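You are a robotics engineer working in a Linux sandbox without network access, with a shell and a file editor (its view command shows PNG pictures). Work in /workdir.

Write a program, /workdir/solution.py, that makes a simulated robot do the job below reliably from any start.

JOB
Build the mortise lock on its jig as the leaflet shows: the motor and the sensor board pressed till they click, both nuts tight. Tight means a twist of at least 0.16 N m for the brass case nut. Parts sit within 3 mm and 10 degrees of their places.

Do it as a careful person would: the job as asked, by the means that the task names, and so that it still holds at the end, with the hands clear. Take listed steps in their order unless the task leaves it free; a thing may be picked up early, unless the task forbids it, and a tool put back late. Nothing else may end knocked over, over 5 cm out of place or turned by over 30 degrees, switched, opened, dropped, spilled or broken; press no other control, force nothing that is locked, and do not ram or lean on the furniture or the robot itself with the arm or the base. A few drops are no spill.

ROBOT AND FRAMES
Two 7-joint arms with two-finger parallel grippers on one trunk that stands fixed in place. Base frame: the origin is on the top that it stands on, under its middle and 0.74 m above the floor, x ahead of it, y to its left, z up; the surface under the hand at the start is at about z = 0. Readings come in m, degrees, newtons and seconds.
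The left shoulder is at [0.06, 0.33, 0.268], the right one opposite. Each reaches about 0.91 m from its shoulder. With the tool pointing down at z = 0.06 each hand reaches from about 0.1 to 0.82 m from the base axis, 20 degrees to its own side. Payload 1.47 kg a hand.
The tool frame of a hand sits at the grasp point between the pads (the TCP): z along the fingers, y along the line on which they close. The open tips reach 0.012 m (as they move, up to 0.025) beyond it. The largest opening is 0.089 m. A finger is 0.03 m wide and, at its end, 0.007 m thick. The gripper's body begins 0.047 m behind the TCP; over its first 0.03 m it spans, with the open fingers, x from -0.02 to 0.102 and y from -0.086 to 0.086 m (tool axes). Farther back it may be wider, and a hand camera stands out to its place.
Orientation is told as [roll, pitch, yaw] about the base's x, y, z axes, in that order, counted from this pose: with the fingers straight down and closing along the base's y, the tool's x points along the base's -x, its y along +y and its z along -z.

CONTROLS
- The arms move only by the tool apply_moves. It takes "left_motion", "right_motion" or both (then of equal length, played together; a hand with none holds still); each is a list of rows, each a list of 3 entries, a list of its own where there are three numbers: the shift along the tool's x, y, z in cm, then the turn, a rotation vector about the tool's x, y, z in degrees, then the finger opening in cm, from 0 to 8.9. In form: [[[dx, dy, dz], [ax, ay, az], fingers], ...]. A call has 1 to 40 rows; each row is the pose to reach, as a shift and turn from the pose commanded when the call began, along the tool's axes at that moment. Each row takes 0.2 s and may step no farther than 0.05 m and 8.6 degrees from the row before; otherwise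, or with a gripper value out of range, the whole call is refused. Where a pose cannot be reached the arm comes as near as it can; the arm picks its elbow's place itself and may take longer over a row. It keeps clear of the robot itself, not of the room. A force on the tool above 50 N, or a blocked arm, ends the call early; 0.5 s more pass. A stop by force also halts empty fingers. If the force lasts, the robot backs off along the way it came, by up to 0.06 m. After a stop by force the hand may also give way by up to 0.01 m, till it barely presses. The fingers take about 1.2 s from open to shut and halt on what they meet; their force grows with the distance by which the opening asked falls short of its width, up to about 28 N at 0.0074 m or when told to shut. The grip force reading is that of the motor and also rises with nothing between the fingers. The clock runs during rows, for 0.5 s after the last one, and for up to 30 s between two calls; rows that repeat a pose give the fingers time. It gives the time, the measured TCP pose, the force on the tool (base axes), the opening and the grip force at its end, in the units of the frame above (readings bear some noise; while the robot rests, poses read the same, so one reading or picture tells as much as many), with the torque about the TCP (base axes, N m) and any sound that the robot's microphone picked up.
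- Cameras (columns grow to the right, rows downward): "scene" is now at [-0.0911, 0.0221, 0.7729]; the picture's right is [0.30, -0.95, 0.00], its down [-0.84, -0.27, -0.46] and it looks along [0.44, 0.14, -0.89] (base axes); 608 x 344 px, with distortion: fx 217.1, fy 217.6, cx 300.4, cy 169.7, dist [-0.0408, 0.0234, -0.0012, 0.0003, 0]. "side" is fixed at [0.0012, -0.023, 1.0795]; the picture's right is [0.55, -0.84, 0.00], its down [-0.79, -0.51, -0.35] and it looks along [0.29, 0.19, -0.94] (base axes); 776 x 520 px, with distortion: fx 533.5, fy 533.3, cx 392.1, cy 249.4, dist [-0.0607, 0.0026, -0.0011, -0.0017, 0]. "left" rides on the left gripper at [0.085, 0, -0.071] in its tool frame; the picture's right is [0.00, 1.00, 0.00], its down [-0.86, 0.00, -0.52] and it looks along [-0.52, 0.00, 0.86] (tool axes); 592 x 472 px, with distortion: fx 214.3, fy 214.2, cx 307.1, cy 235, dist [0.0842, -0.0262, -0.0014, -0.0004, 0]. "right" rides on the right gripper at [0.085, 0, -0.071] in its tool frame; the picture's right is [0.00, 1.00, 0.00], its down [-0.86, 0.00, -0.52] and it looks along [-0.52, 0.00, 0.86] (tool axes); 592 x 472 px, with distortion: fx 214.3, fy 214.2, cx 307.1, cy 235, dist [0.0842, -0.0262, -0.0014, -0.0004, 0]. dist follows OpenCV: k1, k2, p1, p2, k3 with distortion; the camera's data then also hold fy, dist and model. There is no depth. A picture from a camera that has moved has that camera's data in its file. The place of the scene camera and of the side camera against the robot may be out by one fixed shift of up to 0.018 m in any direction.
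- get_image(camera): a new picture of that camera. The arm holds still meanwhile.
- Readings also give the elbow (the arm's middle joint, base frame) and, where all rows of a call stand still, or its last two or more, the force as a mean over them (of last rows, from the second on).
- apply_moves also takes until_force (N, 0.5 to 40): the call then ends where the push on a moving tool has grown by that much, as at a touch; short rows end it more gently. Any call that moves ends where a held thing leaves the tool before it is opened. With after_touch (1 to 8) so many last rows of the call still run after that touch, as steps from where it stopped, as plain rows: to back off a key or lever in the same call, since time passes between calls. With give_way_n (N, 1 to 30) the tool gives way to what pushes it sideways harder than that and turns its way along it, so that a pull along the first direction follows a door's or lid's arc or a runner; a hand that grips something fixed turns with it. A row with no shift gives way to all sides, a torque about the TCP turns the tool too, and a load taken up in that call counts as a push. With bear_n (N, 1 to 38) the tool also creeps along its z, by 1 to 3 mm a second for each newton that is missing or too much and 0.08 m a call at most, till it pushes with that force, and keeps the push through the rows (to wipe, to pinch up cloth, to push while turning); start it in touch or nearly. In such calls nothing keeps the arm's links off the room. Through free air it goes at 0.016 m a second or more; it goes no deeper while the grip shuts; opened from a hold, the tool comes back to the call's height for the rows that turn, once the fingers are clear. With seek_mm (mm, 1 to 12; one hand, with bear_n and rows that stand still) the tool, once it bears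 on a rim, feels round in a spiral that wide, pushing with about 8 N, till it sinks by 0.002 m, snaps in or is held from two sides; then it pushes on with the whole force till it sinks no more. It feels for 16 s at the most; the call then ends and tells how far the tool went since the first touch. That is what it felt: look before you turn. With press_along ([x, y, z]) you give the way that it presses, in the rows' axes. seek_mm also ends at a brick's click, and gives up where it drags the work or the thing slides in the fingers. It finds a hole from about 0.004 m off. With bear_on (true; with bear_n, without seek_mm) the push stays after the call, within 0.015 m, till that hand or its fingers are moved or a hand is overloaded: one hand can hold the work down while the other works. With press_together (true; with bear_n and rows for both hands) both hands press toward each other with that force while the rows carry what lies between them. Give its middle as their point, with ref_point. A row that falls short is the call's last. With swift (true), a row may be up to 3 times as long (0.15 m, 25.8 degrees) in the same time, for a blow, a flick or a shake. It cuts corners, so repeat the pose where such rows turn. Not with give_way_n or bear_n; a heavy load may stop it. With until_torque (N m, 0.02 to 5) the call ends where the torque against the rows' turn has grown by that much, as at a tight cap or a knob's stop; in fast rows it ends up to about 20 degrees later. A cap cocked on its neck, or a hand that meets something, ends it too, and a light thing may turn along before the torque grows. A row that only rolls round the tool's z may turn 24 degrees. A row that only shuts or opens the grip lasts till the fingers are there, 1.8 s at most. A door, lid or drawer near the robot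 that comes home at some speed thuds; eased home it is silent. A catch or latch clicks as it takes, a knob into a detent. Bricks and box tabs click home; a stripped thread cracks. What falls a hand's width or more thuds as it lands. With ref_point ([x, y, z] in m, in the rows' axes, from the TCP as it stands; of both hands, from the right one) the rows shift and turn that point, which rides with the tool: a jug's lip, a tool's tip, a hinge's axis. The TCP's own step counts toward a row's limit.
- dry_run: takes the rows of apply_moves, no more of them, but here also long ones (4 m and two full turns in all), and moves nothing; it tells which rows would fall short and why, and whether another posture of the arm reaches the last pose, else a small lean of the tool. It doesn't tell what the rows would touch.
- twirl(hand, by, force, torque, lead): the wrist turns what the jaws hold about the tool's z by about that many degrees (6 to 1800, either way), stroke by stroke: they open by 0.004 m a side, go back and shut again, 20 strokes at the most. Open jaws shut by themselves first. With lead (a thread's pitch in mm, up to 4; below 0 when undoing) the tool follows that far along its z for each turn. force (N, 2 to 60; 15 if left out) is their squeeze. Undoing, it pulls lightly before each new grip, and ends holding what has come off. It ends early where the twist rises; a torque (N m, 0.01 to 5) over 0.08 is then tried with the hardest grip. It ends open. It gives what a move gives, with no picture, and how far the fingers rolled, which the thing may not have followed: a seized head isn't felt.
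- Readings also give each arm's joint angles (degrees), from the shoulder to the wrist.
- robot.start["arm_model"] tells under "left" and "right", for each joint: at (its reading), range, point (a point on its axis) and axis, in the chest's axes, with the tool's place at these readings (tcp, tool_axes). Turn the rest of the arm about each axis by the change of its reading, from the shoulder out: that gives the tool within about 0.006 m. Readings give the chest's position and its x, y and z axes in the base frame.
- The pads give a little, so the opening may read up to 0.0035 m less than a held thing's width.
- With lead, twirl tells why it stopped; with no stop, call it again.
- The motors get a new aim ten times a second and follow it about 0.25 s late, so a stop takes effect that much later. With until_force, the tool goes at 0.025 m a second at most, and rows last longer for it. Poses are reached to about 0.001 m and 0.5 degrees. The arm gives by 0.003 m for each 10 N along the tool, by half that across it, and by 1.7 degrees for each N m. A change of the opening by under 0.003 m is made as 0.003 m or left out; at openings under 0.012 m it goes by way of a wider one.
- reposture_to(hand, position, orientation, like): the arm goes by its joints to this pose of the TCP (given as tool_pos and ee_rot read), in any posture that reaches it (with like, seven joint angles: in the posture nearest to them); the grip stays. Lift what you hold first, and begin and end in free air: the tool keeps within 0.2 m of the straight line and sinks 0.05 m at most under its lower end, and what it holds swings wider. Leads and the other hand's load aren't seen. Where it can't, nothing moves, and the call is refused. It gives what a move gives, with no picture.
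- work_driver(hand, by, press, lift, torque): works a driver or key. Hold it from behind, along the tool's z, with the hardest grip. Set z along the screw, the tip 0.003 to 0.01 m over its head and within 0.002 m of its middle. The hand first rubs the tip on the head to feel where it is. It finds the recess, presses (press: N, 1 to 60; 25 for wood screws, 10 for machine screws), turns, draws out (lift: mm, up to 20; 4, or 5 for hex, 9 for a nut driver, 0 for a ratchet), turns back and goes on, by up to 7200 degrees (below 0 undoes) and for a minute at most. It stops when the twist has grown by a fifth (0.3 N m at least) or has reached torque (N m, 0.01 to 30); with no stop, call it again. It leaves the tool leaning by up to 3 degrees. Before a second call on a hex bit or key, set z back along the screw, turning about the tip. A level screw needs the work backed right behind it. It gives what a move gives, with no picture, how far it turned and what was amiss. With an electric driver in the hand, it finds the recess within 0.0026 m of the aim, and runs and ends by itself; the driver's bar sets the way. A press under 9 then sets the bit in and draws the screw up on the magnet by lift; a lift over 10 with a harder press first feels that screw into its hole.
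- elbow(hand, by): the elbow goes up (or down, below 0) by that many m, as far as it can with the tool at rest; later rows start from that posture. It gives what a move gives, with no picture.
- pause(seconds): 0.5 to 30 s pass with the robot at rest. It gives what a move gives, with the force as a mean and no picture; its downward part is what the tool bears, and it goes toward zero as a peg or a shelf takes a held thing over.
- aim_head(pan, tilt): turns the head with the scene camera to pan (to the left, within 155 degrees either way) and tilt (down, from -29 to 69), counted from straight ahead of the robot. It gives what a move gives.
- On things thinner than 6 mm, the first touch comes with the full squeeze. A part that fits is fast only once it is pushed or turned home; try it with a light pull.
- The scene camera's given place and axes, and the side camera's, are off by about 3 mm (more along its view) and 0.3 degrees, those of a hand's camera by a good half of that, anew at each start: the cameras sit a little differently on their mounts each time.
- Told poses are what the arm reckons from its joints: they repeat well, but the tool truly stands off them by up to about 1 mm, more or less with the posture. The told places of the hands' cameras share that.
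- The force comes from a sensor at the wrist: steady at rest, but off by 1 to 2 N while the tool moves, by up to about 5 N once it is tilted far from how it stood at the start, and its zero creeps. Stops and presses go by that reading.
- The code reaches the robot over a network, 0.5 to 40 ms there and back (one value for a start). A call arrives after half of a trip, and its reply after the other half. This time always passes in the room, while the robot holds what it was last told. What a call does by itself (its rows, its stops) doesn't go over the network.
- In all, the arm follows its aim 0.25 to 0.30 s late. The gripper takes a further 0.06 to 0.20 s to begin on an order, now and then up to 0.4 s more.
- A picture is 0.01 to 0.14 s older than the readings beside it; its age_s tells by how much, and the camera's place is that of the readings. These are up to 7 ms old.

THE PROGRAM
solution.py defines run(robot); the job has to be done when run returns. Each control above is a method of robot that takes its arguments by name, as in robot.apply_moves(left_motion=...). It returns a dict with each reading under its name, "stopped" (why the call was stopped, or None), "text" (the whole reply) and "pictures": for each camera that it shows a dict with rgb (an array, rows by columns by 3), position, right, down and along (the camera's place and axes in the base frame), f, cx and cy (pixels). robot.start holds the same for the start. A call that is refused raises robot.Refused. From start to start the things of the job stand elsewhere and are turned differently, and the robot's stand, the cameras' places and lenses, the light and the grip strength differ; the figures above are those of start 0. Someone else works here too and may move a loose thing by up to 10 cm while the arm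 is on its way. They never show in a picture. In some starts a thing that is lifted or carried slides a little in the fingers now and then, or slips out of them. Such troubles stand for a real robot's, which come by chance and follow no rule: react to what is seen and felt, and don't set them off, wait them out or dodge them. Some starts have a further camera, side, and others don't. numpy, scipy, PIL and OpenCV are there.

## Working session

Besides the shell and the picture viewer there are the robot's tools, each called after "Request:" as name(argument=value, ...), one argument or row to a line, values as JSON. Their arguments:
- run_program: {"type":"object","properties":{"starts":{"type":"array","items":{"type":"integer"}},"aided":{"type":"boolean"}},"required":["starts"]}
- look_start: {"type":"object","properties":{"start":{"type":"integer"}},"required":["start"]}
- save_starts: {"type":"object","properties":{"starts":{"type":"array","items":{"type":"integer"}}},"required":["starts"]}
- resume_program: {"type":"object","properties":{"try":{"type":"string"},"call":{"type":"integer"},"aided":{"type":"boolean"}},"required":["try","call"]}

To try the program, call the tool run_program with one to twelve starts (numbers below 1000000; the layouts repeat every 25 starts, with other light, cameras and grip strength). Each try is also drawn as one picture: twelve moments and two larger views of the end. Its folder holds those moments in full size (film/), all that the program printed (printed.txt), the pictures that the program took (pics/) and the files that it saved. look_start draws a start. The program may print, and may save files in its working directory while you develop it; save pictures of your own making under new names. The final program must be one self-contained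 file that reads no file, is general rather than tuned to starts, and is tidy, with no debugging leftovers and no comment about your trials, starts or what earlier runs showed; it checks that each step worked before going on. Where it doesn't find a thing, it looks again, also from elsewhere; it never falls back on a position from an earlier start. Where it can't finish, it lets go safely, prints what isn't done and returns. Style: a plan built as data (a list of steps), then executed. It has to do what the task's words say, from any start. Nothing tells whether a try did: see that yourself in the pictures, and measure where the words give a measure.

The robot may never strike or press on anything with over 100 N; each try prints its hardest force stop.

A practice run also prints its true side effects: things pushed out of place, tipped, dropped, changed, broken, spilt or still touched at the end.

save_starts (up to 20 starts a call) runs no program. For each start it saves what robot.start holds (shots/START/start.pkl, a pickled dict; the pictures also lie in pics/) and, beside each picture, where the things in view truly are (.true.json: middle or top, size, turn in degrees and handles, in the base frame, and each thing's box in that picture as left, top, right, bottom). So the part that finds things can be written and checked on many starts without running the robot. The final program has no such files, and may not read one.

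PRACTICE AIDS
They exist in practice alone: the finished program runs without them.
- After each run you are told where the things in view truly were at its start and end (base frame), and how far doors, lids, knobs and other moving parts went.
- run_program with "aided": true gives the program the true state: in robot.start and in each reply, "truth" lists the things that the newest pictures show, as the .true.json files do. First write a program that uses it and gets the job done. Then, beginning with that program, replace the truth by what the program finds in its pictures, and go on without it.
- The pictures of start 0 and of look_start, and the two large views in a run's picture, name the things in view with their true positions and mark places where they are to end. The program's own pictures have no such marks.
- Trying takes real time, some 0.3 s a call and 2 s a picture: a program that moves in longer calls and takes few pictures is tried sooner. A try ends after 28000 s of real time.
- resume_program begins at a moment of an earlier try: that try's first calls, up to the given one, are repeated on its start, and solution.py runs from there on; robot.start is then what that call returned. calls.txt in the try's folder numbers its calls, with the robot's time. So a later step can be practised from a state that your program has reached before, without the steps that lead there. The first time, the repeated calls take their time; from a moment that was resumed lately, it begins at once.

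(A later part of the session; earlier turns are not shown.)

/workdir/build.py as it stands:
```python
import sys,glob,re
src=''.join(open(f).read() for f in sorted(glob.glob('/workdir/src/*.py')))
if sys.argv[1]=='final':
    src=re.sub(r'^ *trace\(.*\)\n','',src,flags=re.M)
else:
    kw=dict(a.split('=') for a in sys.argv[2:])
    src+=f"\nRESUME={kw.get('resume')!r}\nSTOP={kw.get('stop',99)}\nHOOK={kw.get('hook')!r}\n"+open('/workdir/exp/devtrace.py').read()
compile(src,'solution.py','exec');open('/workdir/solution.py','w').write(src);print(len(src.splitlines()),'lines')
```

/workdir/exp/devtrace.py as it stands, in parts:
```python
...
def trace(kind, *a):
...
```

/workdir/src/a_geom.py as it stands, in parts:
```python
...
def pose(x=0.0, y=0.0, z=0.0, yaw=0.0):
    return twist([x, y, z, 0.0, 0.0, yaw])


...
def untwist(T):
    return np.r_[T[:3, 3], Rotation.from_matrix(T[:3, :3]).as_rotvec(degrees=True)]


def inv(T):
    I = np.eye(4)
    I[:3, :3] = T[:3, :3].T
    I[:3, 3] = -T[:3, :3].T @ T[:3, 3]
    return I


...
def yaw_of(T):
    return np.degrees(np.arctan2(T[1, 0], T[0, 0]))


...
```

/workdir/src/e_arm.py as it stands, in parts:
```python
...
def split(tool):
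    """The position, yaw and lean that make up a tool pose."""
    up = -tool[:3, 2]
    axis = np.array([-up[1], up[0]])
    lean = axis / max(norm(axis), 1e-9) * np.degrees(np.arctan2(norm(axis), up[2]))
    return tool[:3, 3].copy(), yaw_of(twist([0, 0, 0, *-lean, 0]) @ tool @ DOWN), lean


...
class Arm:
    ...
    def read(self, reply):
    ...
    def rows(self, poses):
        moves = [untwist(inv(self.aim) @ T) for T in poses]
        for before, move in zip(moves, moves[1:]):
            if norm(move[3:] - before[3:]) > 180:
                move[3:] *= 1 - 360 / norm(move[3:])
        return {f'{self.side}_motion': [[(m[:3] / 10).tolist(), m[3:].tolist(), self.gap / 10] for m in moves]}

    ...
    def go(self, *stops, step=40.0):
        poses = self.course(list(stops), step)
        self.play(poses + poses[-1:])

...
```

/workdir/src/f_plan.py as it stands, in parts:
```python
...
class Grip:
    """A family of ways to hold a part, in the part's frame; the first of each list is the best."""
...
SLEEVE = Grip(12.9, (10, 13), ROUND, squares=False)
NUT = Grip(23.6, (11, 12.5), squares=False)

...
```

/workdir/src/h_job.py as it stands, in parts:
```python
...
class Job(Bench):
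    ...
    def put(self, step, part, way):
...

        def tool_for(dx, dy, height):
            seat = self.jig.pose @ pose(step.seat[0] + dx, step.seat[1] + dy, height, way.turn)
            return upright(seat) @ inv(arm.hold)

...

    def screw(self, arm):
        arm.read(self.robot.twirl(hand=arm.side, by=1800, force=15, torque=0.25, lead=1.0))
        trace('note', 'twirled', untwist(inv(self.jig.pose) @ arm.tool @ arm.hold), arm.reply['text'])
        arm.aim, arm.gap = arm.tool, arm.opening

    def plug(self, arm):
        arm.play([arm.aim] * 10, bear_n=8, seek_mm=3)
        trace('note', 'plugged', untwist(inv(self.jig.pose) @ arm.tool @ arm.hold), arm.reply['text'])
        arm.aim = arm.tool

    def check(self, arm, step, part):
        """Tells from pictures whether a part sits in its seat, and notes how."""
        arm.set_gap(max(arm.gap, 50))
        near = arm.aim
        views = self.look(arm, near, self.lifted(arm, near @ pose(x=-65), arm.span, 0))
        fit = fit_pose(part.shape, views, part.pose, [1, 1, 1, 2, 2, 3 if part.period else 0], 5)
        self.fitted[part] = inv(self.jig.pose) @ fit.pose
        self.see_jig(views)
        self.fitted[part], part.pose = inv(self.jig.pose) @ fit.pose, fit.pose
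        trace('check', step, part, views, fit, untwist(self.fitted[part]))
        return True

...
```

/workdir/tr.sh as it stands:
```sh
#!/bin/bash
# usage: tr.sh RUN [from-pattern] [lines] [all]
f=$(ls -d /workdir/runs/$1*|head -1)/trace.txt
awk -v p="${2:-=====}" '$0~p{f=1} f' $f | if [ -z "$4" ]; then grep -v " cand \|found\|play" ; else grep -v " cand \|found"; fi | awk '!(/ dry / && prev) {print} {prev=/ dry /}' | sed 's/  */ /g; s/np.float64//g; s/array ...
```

```bash
cd /workdir && W=900 ./tr.sh 015 "===== 14" 60
```

```text
[642 0s] ===== 14 nut 0 cpu 0
[643 0s] way left cost 2.08 open 33.6 [388.12 -81.16 35.93 90. 0. ] [338.37 205.44 73.73 30.31 0.15]
[647 686s] note SETBACK the left arm did not get through: None
[649 689s] ===== 14 nut 1 cpu 1
[650 689s] way left cost 2.08 open 33.6 [388.12 -81.16 35.93 90. 0. ] [338.37 205.44 73.73 30.31 0.15]
[658 693s] see nut m 0.71 c 0.99 [388.19 -81.35 0.47 0.15 0. ] d [-0.01 -0.07 0.47 0.15 0.01 -0. ] err [-0.8 -0.37 0.47 87. 0. ]
[661 698s] gripped 24.0 of 23.6 [ 0.3 -0.3 0.6] 27.8
[662 698s] held m 0.59 n 153 [ 0.17 0.58 0.02 0.01 -0. -0. ] err [-1.29 -0.48 0.44 87. 0. ]
[672 705s] jig m 0.68 [303.95 169.31 14.88 -0.13 -0.08 -89.68]
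[672 705s] held m 0.77 n 154 [ 0.21 -0.03 0.17 -0.01 -0.32 -0. ] err [-0.69 0.5 0.97 87.2 0. ]
[673 708s] lowered True [-0.24 -0.31 7.3 -0.09 0.39 29.98] [-0.2 -0.2 -0.2]
[674 737s] extra twirl {'fingers rolled': 360.0, 'strokes': 3}
[674 737s] note twirled [-36.14 33.91 29.01 -0.54 0.48 29.57] t: 736.9 | left_tool_pos: [0.3387, 0.2053, 0.0801] | left_ee_rot: [0.5, 0.8, 30.3] | left_ft_force: [-0.1, -0.4, 0.2] | left_mean force: [0.01, -0.37, 0.33] | left_moment: [0.07, -0.04, 0.0] | left_opening: 0.036 | left_grip_force: 0.0 | left_joint angles: [48.3, -16.8, -26.4, 160.2, -11.9, 36.4, -117.1] | left_elbow: [0.0508, 0.375, 0.5619] | right_tool_pos: [0.3315, -0.3997, 0.2496] | right_ee_rot: [0.0, 0.2, 165.2] | right_ft_force: [0.5, -0.1, 0.6] | right_mean force: [0.56, -0.01, 0.68] | right_moment: [-0.02, 0.06, 0.01] | right_opening: 0.05 | right_grip_force: 0.0 | right_joint angles: [5.0, -41.3, -15.6, 147.2, -10.7, 73.1, 11.0] | right_elbow: [-0.0941, -0.358, 0.5221] | chest position: [0.0001, -0.0001, 0.268] | chest a [-0.1 -0.4 0.2]
[675 737s] note [(([199., 68., 9.]), -56.0, 0), (([339., 206., 51.]), -147.0, 0)]
[676 765s] extra twirl {'fingers rolled': 360.0, 'strokes': 3}
[676 765s] note twirled [-36.43 34.3 27.71 -0.45 0.92 29.27] t: 764.9 | left_tool_pos: [0.3391, 0.2053, 0.0788] | left_ee_rot: [0.9, 0.6, 30.0] | left_ft_force: [0.1, -0.5, 0.2] | left_mean force: [0.09, -0.48, 0.22] | left_moment: [0.08, 0.0, 0.01] | left_opening: 0.036 | left_grip_force: 0.1 | left_joint angles: [49.0, -16.3, -26.9, 159.9, -12.5, 36.5, -116.7] | left_elbow: [0.0529, 0.3741, 0.562] | right_tool_pos: [0.3315, -0.3997, 0.2495] | right_ee_rot: [0.0, 0.2, 165.2] | right_ft_force: [0.6, 0.0, 0.7] | right_mean force: [0.66, -0.05, 0.74] | right_moment: [-0.03, 0.08, 0.01] | right_opening: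 0.05 | right_grip_force: 0.1 | right_joint angles: [5.0, -41.3, -15.6, 147.2, -10.7, 73.1, 11.0] | right_elbow: [-0.0941, -0.358, 0.5221] | chest position: [0.0001, -0.0001, 0.268] | chest axes [ 0.1 -0.5 0.2]
[677 765s] note [(([199., 68., 9.]), -56.0, 0), (([339., 206., 50.]), -146.0, 0)]
[678 794s] extra twirl {'fingers rolled': 360.0, 'strokes': 3}
[678 794s] note twirled [-36.34 34.03 25.82 -1.01 1.09 29.36] t: 793.5 | left_tool_pos: [0.3392, 0.2052, 0.0769] | left_ee_rot: [1.2, 1.1, 30.1] | left_ft_force: [0.0, -0.4, 0.3] | left_mean force: [-0.1, -0.48, 0.18] | left_moment: [0.07, -0.02, 0.0] | left_opening: 0.036 | [ 0. -0.4 0.3]
[679 794s] note [(([199., 68., 9.]), -56.0, 0), (([339., 206., 49.]), -144.0, 0)]
[680 822s] extra twirl {'fingers rolled': 360.0, 'strokes': 3}
[680 822s] note twirled [-36.37 33.98 24.53 -1.43 1.08 29.16] t: 822.5 | left_tool_pos: [0.3394, 0.2053, 0.0756] | left_ee_rot: [1.3, 1.5, 29.9] | left_ft_force: [-0.1, -0.3, 0.1] | left_mean force: [-0.18, -0.34, 0.06] | left_moment: [0.04, -0.04, 0.01] | left_opening: 0.0 [-0.1 -0.3 0.1]
[681 822s] note [(([199., 68., 9.]), -56.0, 0), (([339., 206., 48.]), -140.0, 0)]
[682 851s] extra twirl {'fingers rolled': 360.0, 'strokes': 3}
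[682 851s] note twirled [-36.81 34.33 23.14 -1.37 1.62 29.35] t: 850.8 | left_tool_pos: [0.3398, 0.2054, 0.0742] | left_ee_rot: [1.8, 1.3, 30.1] | left_ft_force: [-0.2, -0.5, 0.3] | left_mean force: [-0.19, -0.69, 0.02] | left_moment: [0.07, -0.04, 0.0] | left_opening: 0.03 [-0.2 -0.5 0.3]
[683 851s] note [(([199., 68., 9.]), -56.0, 0), (([339., 206., 47.]), -136.0, 0)]
[684 879s] extra twirl {'fingers rolled': 360.0, 'strokes': 3}
[684 879s] note twirled [-36.62 34.06 21.76 -1.7 2.05 29.54] t: 879.4 | left_tool_pos: [0.3398, 0.205, 0.0728] | left_ee_rot: [2.3, 1.5, 30.3] | left_ft_force: [-0.2, -0.2, 0.3] | left_mean force: [-0.24, -0.3, 0.15] | left_moment: [0.02, -0.05, 0.0] | left_opening: 0.0356 [-0.2 -0.2 0.3]
[685 879s] note [(([199., 68., 9.]), -56.0, 0), (([339., 206., 46.]), -135.0, 0)]
[686 908s] extra twirl {'fingers rolled': 360.0, 'strokes': 3}
[686 908s] note twirled [-36.54 33.93 20.38 -1.8 2.44 29.43] t: 908.0 | left_tool_pos: [0.3398, 0.2047, 0.0714] | left_ee_rot: [2.7, 1.5, 30.2] | left_ft_force: [0.1, -0.2, 0.2] | left_mean force: [-0.12, -0.21, 0.13] | left_moment: [0.03, -0.01, 0.0] | left_opening: 0.035 [ 0.1 -0.2 0.2]
[687 908s] note [(([199., 68., 9.]), -56.0, 0), (([339., 206., 45.]), -135.0, 0)]
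[688 944s] extra twirl {'fingers rolled': 316.0, 'strokes': 4}
[688 944s] note twirled [-36.47 34.1 18.67 -0.53 3.62 88.28] t: 944.1 | left_tool_pos: [0.3401, 0.2052, 0.0697] | left_ee_rot: [2.7, -1.5, 89.0] | left_ft_force: [0.0, -0.4, 0.4] | left_mean force: [-0.25, -0.35, 0.41] | left_moment: [0.05, -0.03, 0.0] | left_opening: 0.0356 | left_grip_force: 0.2 | left_joint angles: [47.4, -12.6, -24.7, 158.5, -9.5, 36.4, -59.8] | left_elbow: [0.0639, 0.3581, 0.564] | right_tool_pos: [0.3315, -0.3997, 0.2496] | right_ee_rot: [0.0, 0.2, 165.2] | right_ft_force: [0.6, -0.3, 0.9] | right_mean force: [0.58, -0.25, 0.98] | right_moment: [0.01, 0.07, 0.01] | right_opening: 0.05 | right_grip_force: 0.0 | right_joint angles: [4.9, -41.3, -15.5, 147.2, -10.6, 73.0, 11.0] | right_elbow: [-0.0929, -0.3571, 0.5219] | chest position: [0.0001, -0.0001, 0.268] | chest a [ 0. -0.4 0.4]
[689 944s] note [(([199., 68., 9.]), -56.0, 0), (([339., 206., 44.]), -135.0, 0)]
[699 951s] jig m 0.65 [304.24 169.14 15.1 -0.11 -0.12 -89.82]
[699 951s] check nut m 0.73 [-1.33 -0.54 -1.72 0.22 4.22 30.13] err [-0.27 0.01 1.07 75.36 0. ]
[702 957s] end cpu 3
```

View /workdir/runs/015_start1/film.png

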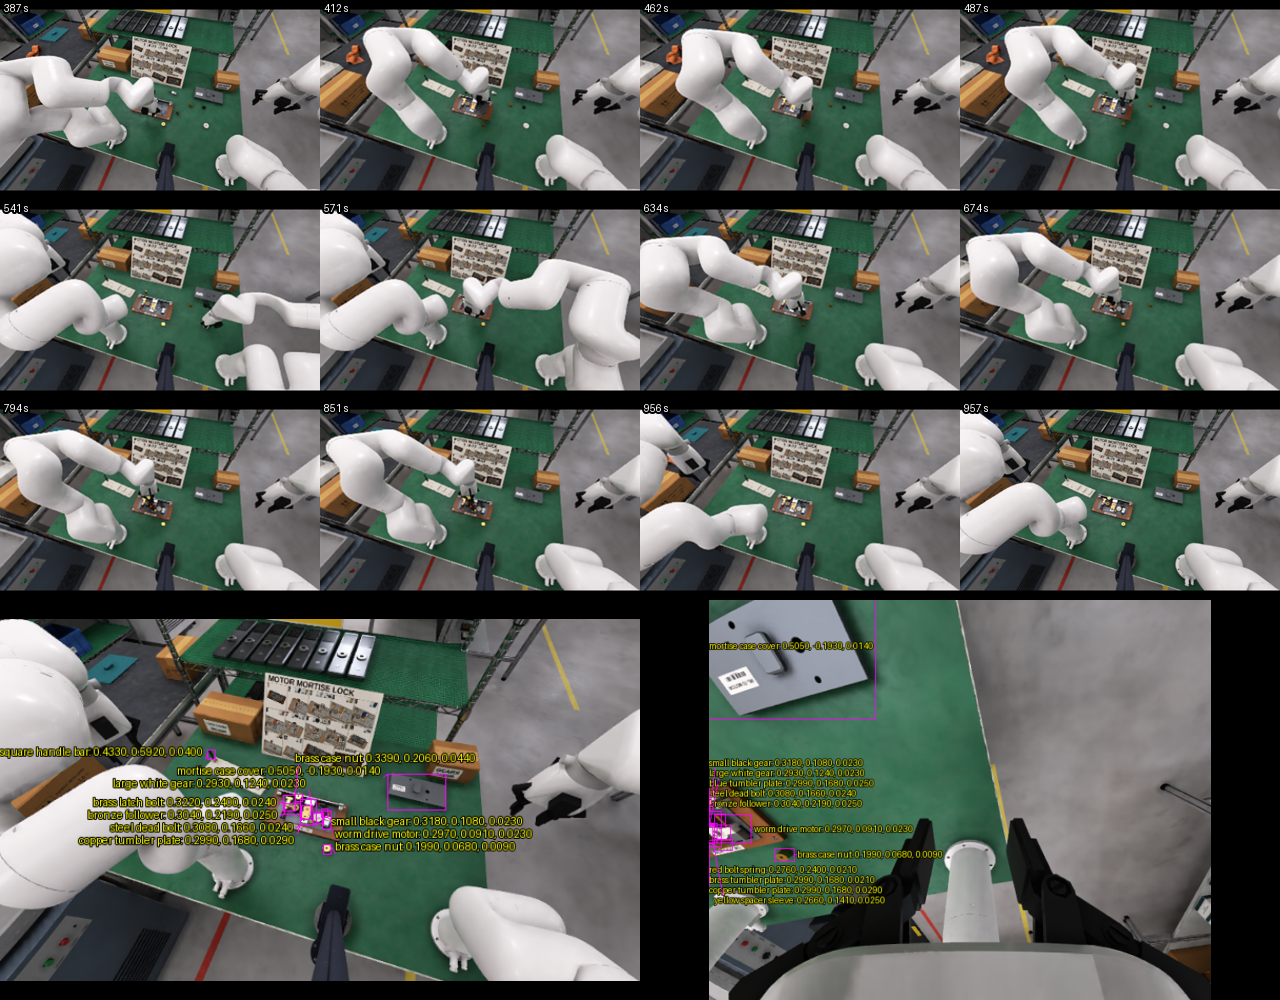

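```bash
cd /workdir && python - <<'E'
s=open('src/h_job.py').read()
a=s.index("    def screw(self, arm):");b=s.index("    def check(self")
s=s[:a]+'''    def screw(self, arm):
        start = arm.aim
        for _ in range(3):
            reply = arm.read(self.robot.twirl(hand=arm.side, by=1800, force=15, torque=0.24, lead=1.0))
            trace('note', 'twirled', untwist(inv(self.jig.pose) @ arm.tool @ arm.hold), reply['stopped'], '##', reply['text'].split('head pan')[-1], reply[arm.side + '_moment'])
            arm.aim, arm.gap = arm.tool, arm.opening
            if reply['stopped']:
                break
            arm.go(pose(z=arm.tool[2, 3] - start[2, 3]) @ start)

    def plug(self, arm):
        reply = arm.read(self.robot.apply_moves(**arm.rows([arm.aim] * 5), bear_n=10, seek_mm=3))
        trace('note', 'plugged', untwist(inv(self.jig.pose) @ arm.tool @ arm.hold), arm.force, reply['stopped'], '##', reply['text'].split('head pan')[-1])
        arm.aim = arm.tool

'''+s[b:]
s=s.replace('''        def tool_for(dx, dy, height):
            seat = self.jig.pose @ pose(step.seat[0] + dx, step.seat[1] + dy, height, way.turn)
''','''        x, y, yaw = *step.seat[:2], way.turn
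        if step.finish == 'plug':
            follower = next(T for t, T in self.fitted.items() if t.name == 'follower')
            yaw += yaw_of(follower)

        def tool_for(dx, dy, height):
            seat = self.jig.pose @ pose(x + dx, y + dy, height, yaw)
''')
open('src/h_job.py','w').write(s)
s=open('src/f_plan.py').read()
s=s.replace("NUT = Grip(23.6, (11, 12.5), squares=False)","NUT = Grip(23.6, (12.5,), squares=False)")
open('src/f_plan.py','w').write(s)
E
python build.py dev
```

```text
1578 lines
```

Request:
run_program(
  starts=[0,2,3,4,5,6],
  aided=true,
)

```text
start 0: the program ran to its end; ended at 778 s after 784 calls; force stops 0; side effects: none; picture: runs/016_start0/film.png
truly, at the start (base frame, m): brass latch bolt middle [0.507, 0.427, 0.009], turned -37.0 degrees; red bolt spring middle [0.443, 0.237, 0.006], turned -137.0 degrees; bronze follower middle [0.248, 0.515, 0.01], turned -23.0 degrees; steel dead bolt middle [0.369, 0.696, 0.009], turned 105.0 degrees; brass tumbler plate middle [0.402, 0.358, 0.018], turned -80.0 degrees; blue tumbler plate middle [0.393, 0.41, 0.018], turned -80.0 degrees; copper tumbler plate middle [0.384, 0.461, 0.018], turned -80.0 degrees; large white gear middle [0.228, -0.042, 0.008], turned -8.0 degrees; small black gear middle [0.427, -0.151, 0.008], turned 179.0 degrees; yellow spacer sleeve middle [0.384, 0.642, 0.01], turned 157.0 degrees; yellow spacer sleeve middle [0.249, 0.409, 0.01], turned -5.0 degrees; mortise case cover middle [0.427, 0.021, 0.014], turned -97.0 degrees; square handle bar middle [0.379, 0.586, 0.04], turned -80.0 degrees; brass case nut middle [0.475, -0.119, 0.009], turned 1.0 degrees; brass case nut middle [0.36, -0.202, 0.009], turned -80.0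 degrees; worm drive motor middle [0.147, -0.217, 0.008], turned -175.0 degrees
truly, at the end (base frame, m): brass latch bolt middle [0.322, 0.24, 0.024], turned -90.0 degrees; red bolt spring middle [0.277, 0.241, 0.021], turned -90.0 degrees; bronze follower middle [0.303, 0.219, 0.025], turned -90.0 degrees; steel dead bolt middle [0.308, 0.166, 0.024], turned -90.0 degrees; brass tumbler plate middle [0.299, 0.168, 0.021], turned -90.0 degrees; blue tumbler plate middle [0.299, 0.168, 0.025], turned -91.0 degrees; copper tumbler plate middle [0.299, 0.168, 0.029], turned -90.0 degrees; large white gear middle [0.294, 0.124, 0.023], turned 37.0 degrees; small black gear middle [0.318, 0.108, 0.023], turned -29.0 degrees; yellow spacer sleeve middle [0.267, 0.141, 0.025], turned 127.0 degrees; yellow spacer sleeve middle [0.339, 0.205, 0.025], turned -35.0 degrees; mortise case cover middle [0.304, 0.17, 0.033], turned -90.0 degrees; square handle bar middle [0.379, 0.586, 0.04], turned -80.0 degrees; brass case nut middle [0.475, -0.119, 0.009], turned 1.0 degrees; brass case nut middle [0.339, 0.206, 0.05], turned -26.0 degrees; worm drive motor middle [0.297, 0.091, 0.023], turned -90.0 degrees
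Traceback (most recent call last):
  File "solution.py", line 1575, in run
    del PLAN[STOP:]; _run(robot)
                     ~~~~^^^^^^^
  File "solution.py", line 1475, in run
    job.build(step)
    ~~~~~~~~~^^^^^^
  File "solution.py", line 1468, in build
    raise Setback(f'the {part.name} is not fitted')
<run_path>.Setback: the nut is not fitted

start 2: the program ran to its end; ended at 880 s after 821 calls; force stops 0; side effects: none; picture: runs/016_start2/film.png
truly, at the start (base frame, m): brass latch bolt middle [0.205, 0.382, 0.009], turned -11.0 degrees; red bolt spring middle [0.228, 0.546, 0.006], turned 117.0 degrees; bronze follower middle [0.503, 0.472, 0.01], turned 89.0 degrees; steel dead bolt middle [0.313, 0.664, 0.009], turned 143.0 degrees; brass tumbler plate middle [0.415, 0.352, 0.018], turned -90.0 degrees; blue tumbler plate middle [0.415, 0.404, 0.018], turned -90.0 degrees; copper tumbler plate middle [0.415, 0.456, 0.018], turned -90.0 degrees; large white gear middle [0.441, 0.18, 0.008], turned -177.0 degrees; small black gear middle [0.388, 0.079, 0.008], turned 135.0 degrees; yellow spacer sleeve middle [0.465, 0.298, 0.01], turned 83.0 degrees; yellow spacer sleeve middle [0.474, 0.385, 0.01], turned -52.0 degrees; mortise case cover middle [0.513, -0.238, 0.014], turned 90.0 degrees; square handle bar middle [0.433, 0.58, 0.04], turned -90.0 degrees; brass case nut middle [0.213, -0.036, 0.009], turned 35.0 degrees; brass case nut middle [0.464, -0.008, 0.009], turned 88.0 degrees; worm drive motor middle [0.156, -0.156, 0.008], turned 162.0 degrees
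truly, at the end (base frame, m): brass latch bolt middle [0.322, 0.24, 0.024], turned -90.0 degrees; red bolt spring middle [0.276, 0.24, 0.021], turned 90.0 degrees; bronze follower middle [0.303, 0.219, 0.025], turned -90.0 degrees; steel dead bolt middle [0.308, 0.166, 0.024], turned -90.0 degrees; brass tumbler plate middle [0.299, 0.168, 0.021], turned -90.0 degrees; blue tumbler plate middle [0.299, 0.168, 0.025], turned -90.0 degrees; copper tumbler plate middle [0.299, 0.168, 0.029], turned -91.0 degrees; large white gear middle [0.293, 0.124, 0.023], turned -172.0 degrees; small black gear middle [0.318, 0.108, 0.023], turned 150.0 degrees; yellow spacer sleeve middle [0.266, 0.141, 0.025], turned 38.0 degrees; yellow spacer sleeve middle [0.339, 0.206, 0.025], turned -68.0 degrees; mortise case cover middle [0.303, 0.17, 0.033], turned -90.0 degrees; square handle bar middle [0.433, 0.58, 0.04], turned -90.0 degrees; brass case nut middle [0.339, 0.206, 0.047], turned -113.0 degrees; brass case nut middle [0.464, -0.008, 0.009], turned 88.0 degrees; worm drive motor middle [0.297, 0.091, 0.023], turned -90.0 degrees
Traceback (most recent call last):
  File "solution.py", line 1575, in run
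    del PLAN[STOP:]; _run(robot)
                     ~~~~^^^^^^^
  File "solution.py", line 1475, in run
    job.build(step)
    ~~~~~~~~~^^^^^^
  File "solution.py", line 1468, in build
    raise Setback(f'the {part.name} is not fitted')
<run_path>.Setback: the nut is not fitted

start 3: the program ran to its end; ended at 335 s after 323 calls; force stops 0; side effects: none; picture: runs/016_start3/film.png
truly, at the start (base frame, m): brass latch bolt middle [0.2, 0.282, 0.009], turned 59.0 degrees; red bolt spring middle [0.397, 0.246, 0.006], turned -178.0 degrees; bronze follower middle [0.322, 0.401, 0.01], turned 125.0 degrees; steel dead bolt middle [0.274, 0.602, 0.009], turned -170.0 degrees; brass tumbler plate middle [0.412, 0.372, 0.018], turned -93.0 degrees; blue tumbler plate middle [0.415, 0.424, 0.018], turned -93.0 degrees; copper tumbler plate middle [0.418, 0.475, 0.018], turned -93.0 degrees; large white gear middle [0.366, -0.022, 0.008], turned 58.0 degrees; small black gear middle [0.151, 0.203, 0.008], turned 59.0 degrees; yellow spacer sleeve middle [0.492, 0.188, 0.01], turned -161.0 degrees; yellow spacer sleeve middle [0.318, 0.496, 0.01], turned -171.0 degrees; mortise case cover middle [0.501, -0.126, 0.014], turned -8.0 degrees; square handle bar middle [0.442, 0.598, 0.04], turned -93.0 degrees; brass case nut middle [0.168, -0.225, 0.009], turned 113.0 degrees; brass case nut middle [0.425, 0.188, 0.009], turned 25.0 degrees; worm drive motor middle [0.169, 0.086, 0.008], turned -144.0 degrees
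truly, at the end (base frame, m): brass latch bolt middle [0.322, 0.24, 0.024], turned -90.0 degrees; red bolt spring middle [0.276, 0.239, 0.021], turned 90.0 degrees; bronze follower middle [0.303, 0.219, 0.025], turned -89.0 degrees; steel dead bolt middle [0.309, 0.166, 0.024], turned -90.0 degrees; brass tumbler plate middle [0.414, 0.382, 0.015], turned -94.0 degrees; blue tumbler plate middle [0.415, 0.424, 0.018], turned -93.0 degrees; copper tumbler plate middle [0.418, 0.475, 0.018], turned -93.0 degrees; large white gear middle [0.366, -0.022, 0.008], turned 58.0 degrees; small black gear middle [0.151, 0.203, 0.008], turned 59.0 degrees; yellow spacer sleeve middle [0.492, 0.188, 0.01], turned -161.0 degrees; yellow spacer sleeve middle [0.318, 0.496, 0.01], turned -171.0 degrees; mortise case cover middle [0.501, -0.126, 0.014], turned -8.0 degrees; square handle bar middle [0.442, 0.598, 0.04], turned -93.0 degrees; brass case nut middle [0.168, -0.225, 0.009], turned 113.0 degrees; brass case nut middle [0.425, 0.188, 0.009], turned 25.0 degrees; worm drive motor middle [0.169, 0.086, 0.008], turned -144.0 degrees
, line 1467, in build
    self.recover()
    ~~~~~~~~~~~~^^
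  File "solution.py", line 1437, in recover
    arm.go(self.lifted(arm, arm.aim, arm.span, 30), step=8)
    ~~~~~~^^^^^^^^^^^^^^^^^^^^^^^^^^^^^^^^^^^^^^^^^^^^^^^^^
  File "solution.py", line 858, in go
    self.play(poses + poses[-1:])
    ~~~~~~~~~^^^^^^^^^^^^^^^^^^^^
  File "solution.py", line 853, in play
    raise Setback(f'the {self.side} arm did not get through: {stopped}')
<run_path>.Setback: the left arm did not get through: stopped in row 3 (left hand): the held thing left the tool; the commanded pose is now the measured one

start 4: the program ran to its end; ended at 354 s after 358 calls; force stops 0; side effects: none; picture: runs/016_start4/film.png
truly, at the start (base frame, m): brass latch bolt middle [0.465, 0.173, 0.009], turned -174.0 degrees; red bolt spring middle [0.477, 0.364, 0.006], turned -175.0 degrees; bronze follower middle [0.369, 0.647, 0.01], turned -86.0 degrees; steel dead bolt middle [0.256, 0.405, 0.009], turned 176.0 degrees; brass tumbler plate middle [0.415, 0.352, 0.018], turned -90.0 degrees; blue tumbler plate middle [0.415, 0.404, 0.018], turned -90.0 degrees; copper tumbler plate middle [0.415, 0.456, 0.018], turned -90.0 degrees; large white gear middle [0.207, 0.02, 0.008], turned 51.0 degrees; small black gear middle [0.2, 0.099, 0.008], turned 36.0 degrees; yellow spacer sleeve middle [0.335, 0.353, 0.01], turned -39.0 degrees; yellow spacer sleeve middle [0.433, 0.236, 0.01], turned 145.0 degrees; mortise case cover middle [0.472, -0.129, 0.014], turned 173.0 degrees; square handle bar middle [0.433, 0.58, 0.04], turned -90.0 degrees; brass case nut middle [0.447, 0.044, 0.009], turned 21.0 degrees; brass case nut middle [0.121, -0.064, 0.009], turned -114.0 degrees; worm drive motor middle [0.124, 0.248, 0.008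], turned 3.0 degrees
truly, at the end (base frame, m): brass latch bolt middle [0.322, 0.24, 0.024], turned -90.0 degrees; red bolt spring middle [0.278, 0.239, 0.021], turned -90.0 degrees; bronze follower middle [0.303, 0.219, 0.025], turned -90.0 degrees; steel dead bolt middle [0.309, 0.166, 0.024], turned -90.0 degrees; brass tumbler plate middle [0.317, 0.414, 0.002], turned -76.0 degrees; blue tumbler plate middle [0.415, 0.404, 0.018], turned -90.0 degrees; copper tumbler plate middle [0.415, 0.456, 0.018], turned -90.0 degrees; large white gear middle [0.207, 0.02, 0.008], turned 51.0 degrees; small black gear middle [0.2, 0.099, 0.008], turned 36.0 degrees; yellow spacer sleeve middle [0.335, 0.353, 0.01], turned -39.0 degrees; yellow spacer sleeve middle [0.433, 0.236, 0.01], turned 145.0 degrees; mortise case cover middle [0.472, -0.129, 0.014], turned 173.0 degrees; square handle bar middle [0.433, 0.58, 0.04], turned -90.0 degrees; brass case nut middle [0.447, 0.044, 0.009], turned 21.0 degrees; brass case nut middle [0.121, -0.064, 0.009], turned -114.0 degrees; worm drive motor middle [0.124, 0.248, 0.008], turned 3.0 degrees
Traceback (most recent call last):
  File "solution.py", line 1575, in run
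    del PLAN[STOP:]; _run(robot)
                     ~~~~^^^^^^^
  File "solution.py", line 1475, in run
    job.build(step)
    ~~~~~~~~~^^^^^^
  File "solution.py", line 1468, in build
    raise Setback(f'the {part.name} is not fitted')
<run_path>.Setback: the brass tumbler is not fitted

start 5: the program ran to its end; ended at 464 s after 459 calls; force stops 0; side effects: none; picture: runs/016_start5/film.png
truly, at the start (base frame, m): brass latch bolt middle [0.172, 0.332, 0.009], turned -138.0 degrees; red bolt spring middle [0.177, 0.272, 0.006], turned 168.0 degrees; bronze follower middle [0.415, 0.109, 0.01], turned 174.0 degrees; steel dead bolt middle [0.356, 0.675, 0.009], turned 37.0 degrees; brass tumbler plate middle [0.437, 0.356, 0.018], turned -87.0 degrees; blue tumbler plate middle [0.434, 0.408, 0.018], turned -87.0 degrees; copper tumbler plate middle [0.432, 0.46, 0.018], turned -87.0 degrees; large white gear middle [0.24, -0.083, 0.008], turned -86.0 degrees; small black gear middle [0.482, -0.146, 0.008], turned 45.0 degrees; yellow spacer sleeve middle [0.368, 0.498, 0.01], turned 116.0 degrees; yellow spacer sleeve middle [0.227, 0.433, 0.01], turned 98.0 degrees; mortise case cover middle [0.364, -0.238, 0.014], turned 92.0 degrees; square handle bar middle [0.444, 0.585, 0.04], turned -87.0 degrees; brass case nut middle [0.305, -0.087, 0.009], turned -93.0 degrees; brass case nut middle [0.433, -0.009, 0.009], turned -82.0 degrees; worm drive motor middle [0.426, 0.248, 0.008], turned -1.0 degrees
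truly, at the end (base frame, m): brass latch bolt middle [0.322, 0.24, 0.024], turned -90.0 degrees; red bolt spring middle [0.276, 0.241, 0.021], turned -90.0 degrees; bronze follower middle [0.303, 0.22, 0.025], turned -90.0 degrees; steel dead bolt middle [0.308, 0.166, 0.024], turned -90.0 degrees; brass tumbler plate middle [0.3, 0.168, 0.021], turned -90.0 degrees; blue tumbler plate middle [0.299, 0.168, 0.025], turned -90.0 degrees; copper tumbler plate middle [0.4, 0.359, 0.011], turned -94.0 degrees; large white gear middle [0.24, -0.083, 0.008], turned -86.0 degrees; small black gear middle [0.482, -0.146, 0.008], turned 45.0 degrees; yellow spacer sleeve middle [0.368, 0.498, 0.01], turned 116.0 degrees; yellow spacer sleeve middle [0.227, 0.433, 0.01], turned 98.0 degrees; mortise case cover middle [0.364, -0.238, 0.014], turned 92.0 degrees; square handle bar middle [0.444, 0.585, 0.04], turned -87.0 degrees; brass case nut middle [0.305, -0.087, 0.009], turned -93.0 degrees; brass case nut middle [0.433, -0.009, 0.009], turned -82.0 degrees; worm drive motor middle [0.426, 0.248, 0.008], turned -1.0 degrees
Traceback (most recent call last):
  File "solution.py", line 1575, in run
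    del PLAN[STOP:]; _run(robot)
                     ~~~~^^^^^^^
  File "solution.py", line 1475, in run
    job.build(step)
    ~~~~~~~~~^^^^^^
  File "solution.py", line 1468, in build
    raise Setback(f'the {part.name} is not fitted')
<run_path>.Setback: the copper tumbler is not fitted

start 6: the program did not end by itself; ended at 92 s after 90 calls; force stops 0; side effects: none; picture: runs/016_start6/film.png
truly, at the start (base frame, m): brass latch bolt middle [0.453, 0.128, 0.009], turned -120.0 degrees; red bolt spring middle [0.498, 0.606, 0.006], turned 66.0 degrees; bronze follower middle [0.215, 0.293, 0.01], turned -114.0 degrees; steel dead bolt middle [0.228, 0.475, 0.009], turned -132.0 degrees; brass tumbler plate middle [0.415, 0.352, 0.018], turned -90.0 degrees; blue tumbler plate middle [0.415, 0.404, 0.018], turned -90.0 degrees; copper tumbler plate middle [0.415, 0.456, 0.018], turned -90.0 degrees; large white gear middle [0.421, 0.024, 0.008], turned 78.0 degrees; small black gear middle [0.293, -0.034, 0.008], turned 43.0 degrees; yellow spacer sleeve middle [0.338, 0.341, 0.01], turned -160.0 degrees; yellow spacer sleeve middle [0.303, 0.352, 0.01], turned 89.0 degrees; mortise case cover middle [0.477, -0.166, 0.014], turned -69.0 degrees; square handle bar middle [0.433, 0.58, 0.04], turned -90.0 degrees; brass case nut middle [0.329, -0.259, 0.009], turned 2.0 degrees; brass case nut middle [0.366, 0.004, 0.009], turned -153.0 degrees; worm drive motor middle [0.477, -0.003, 0.008], turned -20.0 degrees
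truly, at the end (base frame, m): brass latch bolt middle [0.453, 0.128, 0.009], turned -120.0 degrees; red bolt spring middle [0.498, 0.606, 0.006], turned 66.0 degrees; bronze follower middle [0.215, 0.293, 0.01], turned -114.0 degrees; steel dead bolt middle [0.228, 0.475, 0.009], turned -132.0 degrees; brass tumbler plate middle [0.415, 0.352, 0.018], turned -90.0 degrees; blue tumbler plate middle [0.415, 0.404, 0.018], turned -90.0 degrees; copper tumbler plate middle [0.415, 0.456, 0.018], turned -90.0 degrees; large white gear middle [0.421, 0.024, 0.008], turned 78.0 degrees; small black gear middle [0.293, -0.034, 0.008], turned 43.0 degrees; yellow spacer sleeve middle [0.338, 0.341, 0.01], turned -160.0 degrees; yellow spacer sleeve middle [0.303, 0.352, 0.01], turned 89.0 degrees; mortise case cover middle [0.477, -0.166, 0.014], turned -69.0 degrees; square handle bar middle [0.433, 0.58, 0.04], turned -90.0 degrees; brass case nut middle [0.329, -0.259, 0.009], turned 2.0 degrees; brass case nut middle [0.366, 0.004, 0.009], turned -153.0 degrees; worm drive motor middle [0.477, -0.003, 0.008], turned -20.0 degrees
```

```bash
cd /workdir; for k in 0 2 3 4 5 6; do echo "--- $k"; grep -c gripped runs/016_start$k/trace.txt; grep "SETBACK\|twirled" runs/016_start$k/trace.txt | sed 's/  */ /g' | cut -c1-330 | awk '!s[substr($0,index($0,"]"))]++'; done; tail -5 runs/016_start6/trace.txt | cut -c1-200; tail -3 runs/016_start6/calls.txt; cat runs/016_start6/printed.txt | tail -20
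```

```text
--- 0
16
[651 749s] note twirled [-36.05 35.27 27. -0. 0.5 -40.44] None ## , tilt: [17.7, 62.4] | fingers rolled: 970.0 | strokes: 6 [0.01, -0.07, 0.0]
[652 750s] note SETBACK the left arm did not get through: None
[686 762s] note SETBACK there is no free way for the left hand
--- 2
17
[686 788s] note twirled [-36.41 34.67 27.26 -0.23 0.26 9.4 ] None ## , tilt: [19.4, 62.7] | fingers rolled: 920.0 | strokes: 6 [0.01, -0.11, 0.02]
[688 850s] note twirled [-36.33 34.82 24.26 0.84 -0.44 -40.5 ] None ## , tilt: [19.4, 62.7] | fingers rolled: 970.0 | strokes: 6 [0.07, -0.12, 0.03]
[689 852s] note SETBACK the left arm did not get through: None
[723 862s] note SETBACK there is no free way for the left hand
--- 3
8
[299 318s] note SETBACK the brass tumbler is not rightly between the fingers
--- 4
10
[306 313s] note SETBACK the brass tumbler is not rightly between the fingers
--- 5
14
[378 393s] note SETBACK the copper tumbler left the fingers
[401 414s] note SETBACK the copper tumbler is not rightly between the fingers
--- 6
0
[90 92s]    cand sleeve [0.65 0.78 0.95] [303.24 351.64   0.  ]
[90 92s]    cand sleeve [0.64 0.76 0.94] [337.67 339.93   0.  ]
[90 92s] found sleeve (0.78, array([303.24, 351.64,   0.  ,   0.  ,   0.  ]))
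[90 92s]    cand sleeve [0.64 0.76 0.94] [337.67 339.93   0.  ]
[90 92s] found sleeve (0.76, array([337.67, 339.93,   0.  ,   0.  ,   0.  ]))
88 91.1 s apply_moves
89 92.0 s elbow
90 92.0 s get_image
```

```bash
cd /workdir && free -m; nproc; ls runs/016_start6; grep -h "=====" runs/016_start2/trace.txt | head -30; cat /sys/fs/cgroup/memory.max /sys/fs/cgroup/memory.peak /sys/fs/cgroup/memory.events 2>/dev/null; dmesg 2>/dev/null | tail -5
```

```text
               total        used        free      shared  buff/cache   available
Mem:            3984         321        3713          13         147        3663
Swap:              0           0           0
2
calls.txt
film
film.png
pics
printed.txt
solution.py
trace.txt
views.pkl
[90 96s] ===== 0 spring 0 cpu 18
[102 118s] ===== 0 spring 1 cpu 19
[135 145s] ===== 1 latch bolt 0 cpu 19
[158 168s] ===== 1 latch bolt 1 cpu 21
[191 198s] ===== 2 dead bolt 0 cpu 22
[225 237s] ===== 3 follower 0 cpu 23
[249 268s] ===== 3 follower 1 cpu 29
[290 312s] ===== 4 brass tumbler 0 cpu 30
[325 345s] ===== 5 blue tumbler 0 cpu 31
[360 376s] ===== 6 copper tumbler 0 cpu 32
[395 407s] ===== 7 sensor board 0 cpu 33
[438 458s] ===== 8 motor 0 cpu 34
[483 508s] ===== 9 black gear 0 cpu 35
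[520 550s] ===== 10 white gear 0 cpu 38
[554 582s] ===== 11 sleeve 0 cpu 41
[587 617s] ===== 12 sleeve 0 cpu 45
[621 653s] ===== 13 cover 0 cpu 49
[658 697s] ===== 14 nut 0 cpu 51
[701 862s] ===== 14 nut 1 cpu 52
[725 866s] ===== 14 nut 2 cpu 53
[749 870s] ===== 14 nut 3 cpu 54
[773 873s] ===== 14 nut 4 cpu 54
[797 877s] ===== 14 nut 5 cpu 55
```

```bash
cd /workdir && W=210 ./tr.sh 016_start0 "===== 14" 44 all; W=210 ./tr.sh 016_start3 "===== 4" 40 all
```

```text
[625 664s] ===== 14 nut 0 cpu 45
[626 664s] way left cost 2.29 open 33.6 [ 360.11 -201.15 37.43 90. 0. ] [339.43 205.75 75.03 29.73 0.02]
[630 669s] play left 13 [ 360.1 -136.8 66.7 89.9 0.2] miss [0.65 0.01 0.73 0.1 ] F [-0.2 0. -0.2] w 33.5
[634 671s] play left 3 [ 359.9 -201.1 67. 89.9 0.2] miss [-0.05 0.21 0.43 0.1 ] F [-0.3 0. 0. ] w 33.5
[635 671s] see nut m 0.70 c 0.99 [ 359.65 -201.82 0.29 0.1 -0. ] d [ 0.01 -0.04 0.29 0.09 -0.04 0. ] err [-0.36 0.17 0.29 80. 0. ]
[636 673s] play left 7 {'until_force': 4.0} [ 359.5 -202.2 43.7 90. 0.22] miss [0.38 0.15 0.02 0. ] F [-0.2 0.1 0. ] w 33.5
[637 675s] play left 4 {'until_force': 4.0} [ 359.6 -202. 37.9 89.9 0.32] miss [ 0.18 0.05 -0.18 0.1 ] F [-0.2 -0.1 -0.2] w 33.5
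[638 676s] gripped 23.5 of 23.6 [-0.2 0.1 -0.2] 27.4
[639 676s] held m 0.64 n 161 [ 0.1 0.05 0. -0. -0.01 -0. ] err [-0.3 0.13 0.29 80. 0. ]
[640 677s] play left 3 [ 359.5 -202. 46.4 89.9 0.32] miss [ 0.13 0.13 -0.62 0.07] F [-0.3 -0.1 -0.8] w 23.5
[641 678s] play left 3 [ 359. -201.6 67.4 89.9 0.32] miss [-0.27 0.63 0.38 0.07] F [-0.3 -0.1 -0.7] w 23.5
[644 682s] play left 15 [395.3 237.9 97.3 29.7 0.36] miss [ 0.46 0.37 0.1 -0.07] F [-0.1 -0.1 -0.7] w 23.5
[648 684s] play left 3 [338.8 206.3 97.5 29.7 0.22] miss [ 0.19 0.84 -0.09 -0.07] F [-0.2 -0.1 -0.5] w 23.5
[649 684s] jig m 0.74 [304.31 170.03 14.88 0.02 0.02 -90.26]
[649 684s] held m 0.70 n 156 [-0.02 0.09 0. 0.02 -0.1 0. ] err [ 0.83 0.36 -0.11 79.8 0. ]
[650 688s] play left 18 {'until_force': 5} stopped in row 14 (left hand): the force on the tool changed by as much as was asked; the [339.4 205.6 81.7 29.7 0.22] miss [ 0.15 -0.04 -8.39 -0.06] F [ 0. -0.2 0.3] 
[650 688s] lowered True [ 0.22 -0.02 6.39 0.06 -0.24 30.06] [ 0. -0.2 0.3]
[651 749s] extra twirl {'fingers rolled': 970.0, 'strokes': 6}
[651 749s] note twirled [-36.05 35.27 27. -0. 0.5 -40.44] None ## , tilt: [17.7, 62.4] | fingers rolled: 970.0 | strokes: 6 [0.01, -0.07, 0.0]
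[652 750s] play left 38 [338.8 204.9 78.8 -76.7 0.1] miss [ 1. -0.35 0.7 106.34] F [-0.2 0.1 -0.2] w 35.5
[652 750s] note SETBACK the left arm did not get through: None
[653 752s] play left 5 [339.3 204.9 109.6 -76.7 0.36] miss [-0.12 0.54 -0.8 0. ] F [-0.2 0.1 -0.3] w 35.5
[654 752s] dry left hand would fall short: row 3 (row 3: joint 2, 7 at its end (1 is at the shoulder); short by 0.021 m and 0.0 degrees; another posture of the arm reaches the last pose)
[659 754s] play left 9 [319.7 338.8 68.9 -15.8 0.28] miss [-0.14 0.01 -1.29 0.22] F [-0.3 -0.1 -0.1] w 35.5
[660 756s] play left 7 {'until_force': 4.0} [319.8 340.1 44.2 -15.8 0.36] miss [ 0.12 1.29 -0.59 0.22] F [-0.3 0. 0. ] w 35.5
[661 758s] play left 5 {'until_force': 4.0} [320. 338.8 37.2 -15.8 0.36] miss [-0.43 0.09 -0.59 0.22] F [-0.3 -0.1 -0.2] w 35.5
[661 758s] note laid [ 320.08 339.12 -0.41 0.2 0.28 -105.7 ]
[663 760s] play left 4 [319.7 338.5 42.9 -15.6 0.36] miss [-0.08 -0.29 -0.11 -0.05] F [-0.4 0. -0.4] w 28.5
[664 762s] play left 3 [319.9 338.6 69.4 -15.6 0.36] miss [-0.15 0.02 -0.58 -0.03] F [-0.1 0. -0.3] w 28.5
[664 762s] ===== 14 nut 1 cpu 46
[665 762s] dry left hand would fall short: row 2, 3, 4, 5, 6, 7, 8 (row 2: joint 2, 7 at its end (1 is at the shoulder); short by 0.003 m and 21.0 degrees; another posture of the arm reaches the last pose)
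[686 762s] note SETBACK there is no free way for the left hand
[688 765s] play left 5 [320.3 338.8 98.8 -15.6 0.28] miss [-0.35 0.42 0.19 -0.02] F [-0.3 -0.1 -0.3] w 33.5
[688 765s] ===== 14 nut 2 cpu 46
[689 765s] dry left hand would fall short: row 2, 3, 4, 5, 6, 7, 8 (row 2: joint 2, 7 at its end (1 is at the shoulder); short by 0.002 m and 18.0 degrees; another posture of the arm reaches the last pose)
[710 765s] note SETBACK there is no free way for the left hand
[712 768s] play left 5 [319.9 338.2 129.9 -15.6 0.28] miss [ 0.08 -0.28 -0.96 -0.02] F [-0.5 0. -0.2] w 38.5
[712 768s] ===== 14 nut 3 cpu 47
[713 768s] dry left hand would fall short: row 2, 3, 4, 5, 6, 7, 8 (row 2: joint 2, 7 at its end (1 is at the shoulder); short by 0.003 m and 15.0 degrees; another posture of the arm reaches the last pose)
[734 768s] note SETBACK there is no free way for the left hand
[736 772s] play left 5 [320.4 338.3 159.3 -15.6 0.28] miss [-0.31 0.14 -0.08 -0.01] F [-0.5 0. 0. ] w 43.5
[736 772s] ===== 14 nut 4 cpu 48
[737 772s] dry left hand would fall short: row 2, 3, 4, 5, 6, 7, 8 (row 2: joint 2, 7 at its end (1 is at the shoulder); short by 0.003 m and 12.0 degrees; another posture of the arm reaches the last pose)
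[758 772s] note SETBACK there is no free way for the left hand
[286 305s] ===== 4 brass tumbler 0 cpu 26
[287 305s] way left cost 2.86 open 31.6 [408.83 369.28 42.47 176.62 0. ] [408.83 369.28 72.47 176.62 0. ]
[291 310s] play left 13 [344.4 373.1 72. 176.5 0.1] miss [ 0.46 -0.01 0.47 0.12] F [-0.1 -0.1 -0.2] w 32.0
[295 313s] play left 3 [408.7 368.9 72.3 176.5 0.1] miss [-0.1 0.39 0.17 0.12] F [-0.1 0. 0. ] w 32.0
[296 313s] see brass tumbler m 0.58 c 0.99 [411.59 369.81 15.51 0.08 -93.43] d [ 0. -0.14 -0.49 0.08 0. 0.01] err [-0.29 -0.04 -0.59 -0.43 0. ]
[297 315s] play left 8 {'until_force': 4.0} [409. 370.5 48.1 176.5 0.1] miss [ 0.74 -0.53 -0.12 0.07] F [-0.1 0. 0. ] w 32.0
[298 316s] play left 5 {'until_force': 4.0} [408.1 370.2 41.8 176.5 0.1] miss [-0.14 -0.18 0.18 0.07] F [ 0. -0.1 -0.2] w 32.0
[299 318s] gripped 0.0 of 21.60000000000001 [0.1 0. 4.7] 21.9
[299 318s] note SETBACK the brass tumbler is not rightly between the fingers
[301 321s] play left 5 [408.9 370.6 75. 176.5 0.1] miss [ 0.66 -0.57 -3.07 0.05] F [ 0.2 -0.1 -0.2] w 5.2
[301 321s] ===== 4 brass tumbler 1 cpu 28
[302 321s] way left cost 2.86 open 31.6 [408.23 370.01 41.98 176.57 0. ] [408.23 370.01 71.98 176.57 0. ]
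[306 324s] play left 3 [343.8 374.3 73.4 176.5 0.1] miss [ 0.51 -0.42 -1.51 0.07] F [ 0. 0. -0.1] w 31.1
[309 325s] play left 3 [408.5 369.2 73.4 176.5 0.1] miss [ 0.4 0.79 -1.42 0.07] F [0. 0. 0.] w 31.1
[310 325s] see brass tumbler m 0.61 c 0.99 [413.11 374.11 15.77 0.16 -94.32] d [-0.01 -0.03 -0.23 0.16 0.01 0.01] err [-0.74 0.25 -0.33 -0.32 0. ]
[310 325s] ===== 4 brass tumbler 2 cpu 28
[311 325s] way left cost 2.87 open 31.6 [409.75 374.36 42.24 175.68 0. ] [409.75 374.36 72.24 175.68 0. ]
[314 327s] play left 3 [344.7 379.3 72.9 175.8 0.41] miss [-0.08 -0.03 -0.85 -0.12] F [ 0.2 -0.1 -0.2] w 31.1
[317 328s] play left 3 [409.9 374.3 72.8 175.7 0.14] miss [ 0.31 0.04 -0.57 -0.02] F [-0.1 -0.1 -0.1] w 31.1
[318 328s] see brass tumbler m 0.59 c 0.99 [413.47 374.1 16.15 0.05 -94.31] d [-0.01 0.05 0.15 -0.04 0.03 0. ] err [-0.36 0.25 0.05 -0.31 0. ]
[319 330s] play left 7 {'until_force': 4.0} [410.1 374.5 49.1 175.7 0.14] miss [-0.03 -0.14 -0.48 -0.01] F [ 0. -0.1 -0.2] w 31.1
[320 332s] play left 5 {'until_force': 4.0} [409.6 374.4 43.2 175.7 0.22] miss [-0.52 -0.01 -0.58 -0.01] F [0.1 0. 0. ] w 31.1
[321 333s] gripped 0.0 of 21.60000000000001 [-0.2 0.3 2.7] 21.8
[321 333s] note SETBACK the brass tumbler is not rightly between the fingers
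[323 335s] play left 5 stopped in row 3 (left hand): the held thing left the tool; the commanded pose is now the [409.8 374.6 60.1 175.7 0.1] miss [-0.17 -0.24 12.7 -0.01] F [ 0.1 -0.4 -0.3] w 4.0
[323 335s] Traceback (most recent call last):
 File "solution.py", line 1463, in build
 if self.attempt(step, part):
 ~~~~~~~~~~~~^^^^^^^^^^^^
 File "solution.py", line 1450, in attempt
 if self.take(part, way):
 ~~~~~~~~~^^^^^^^^^^^
 File "solution.py", line 1271, in take
 raise Setback(f'the {part.name} is not rightly between the fingers')
<run_path>.Setback: the brass tumbler is not rightly between the fingers

During handling of the above exception, another exception occurred:

Traceback (most recent call last):
 File "solution.py", line 1575, in run
```

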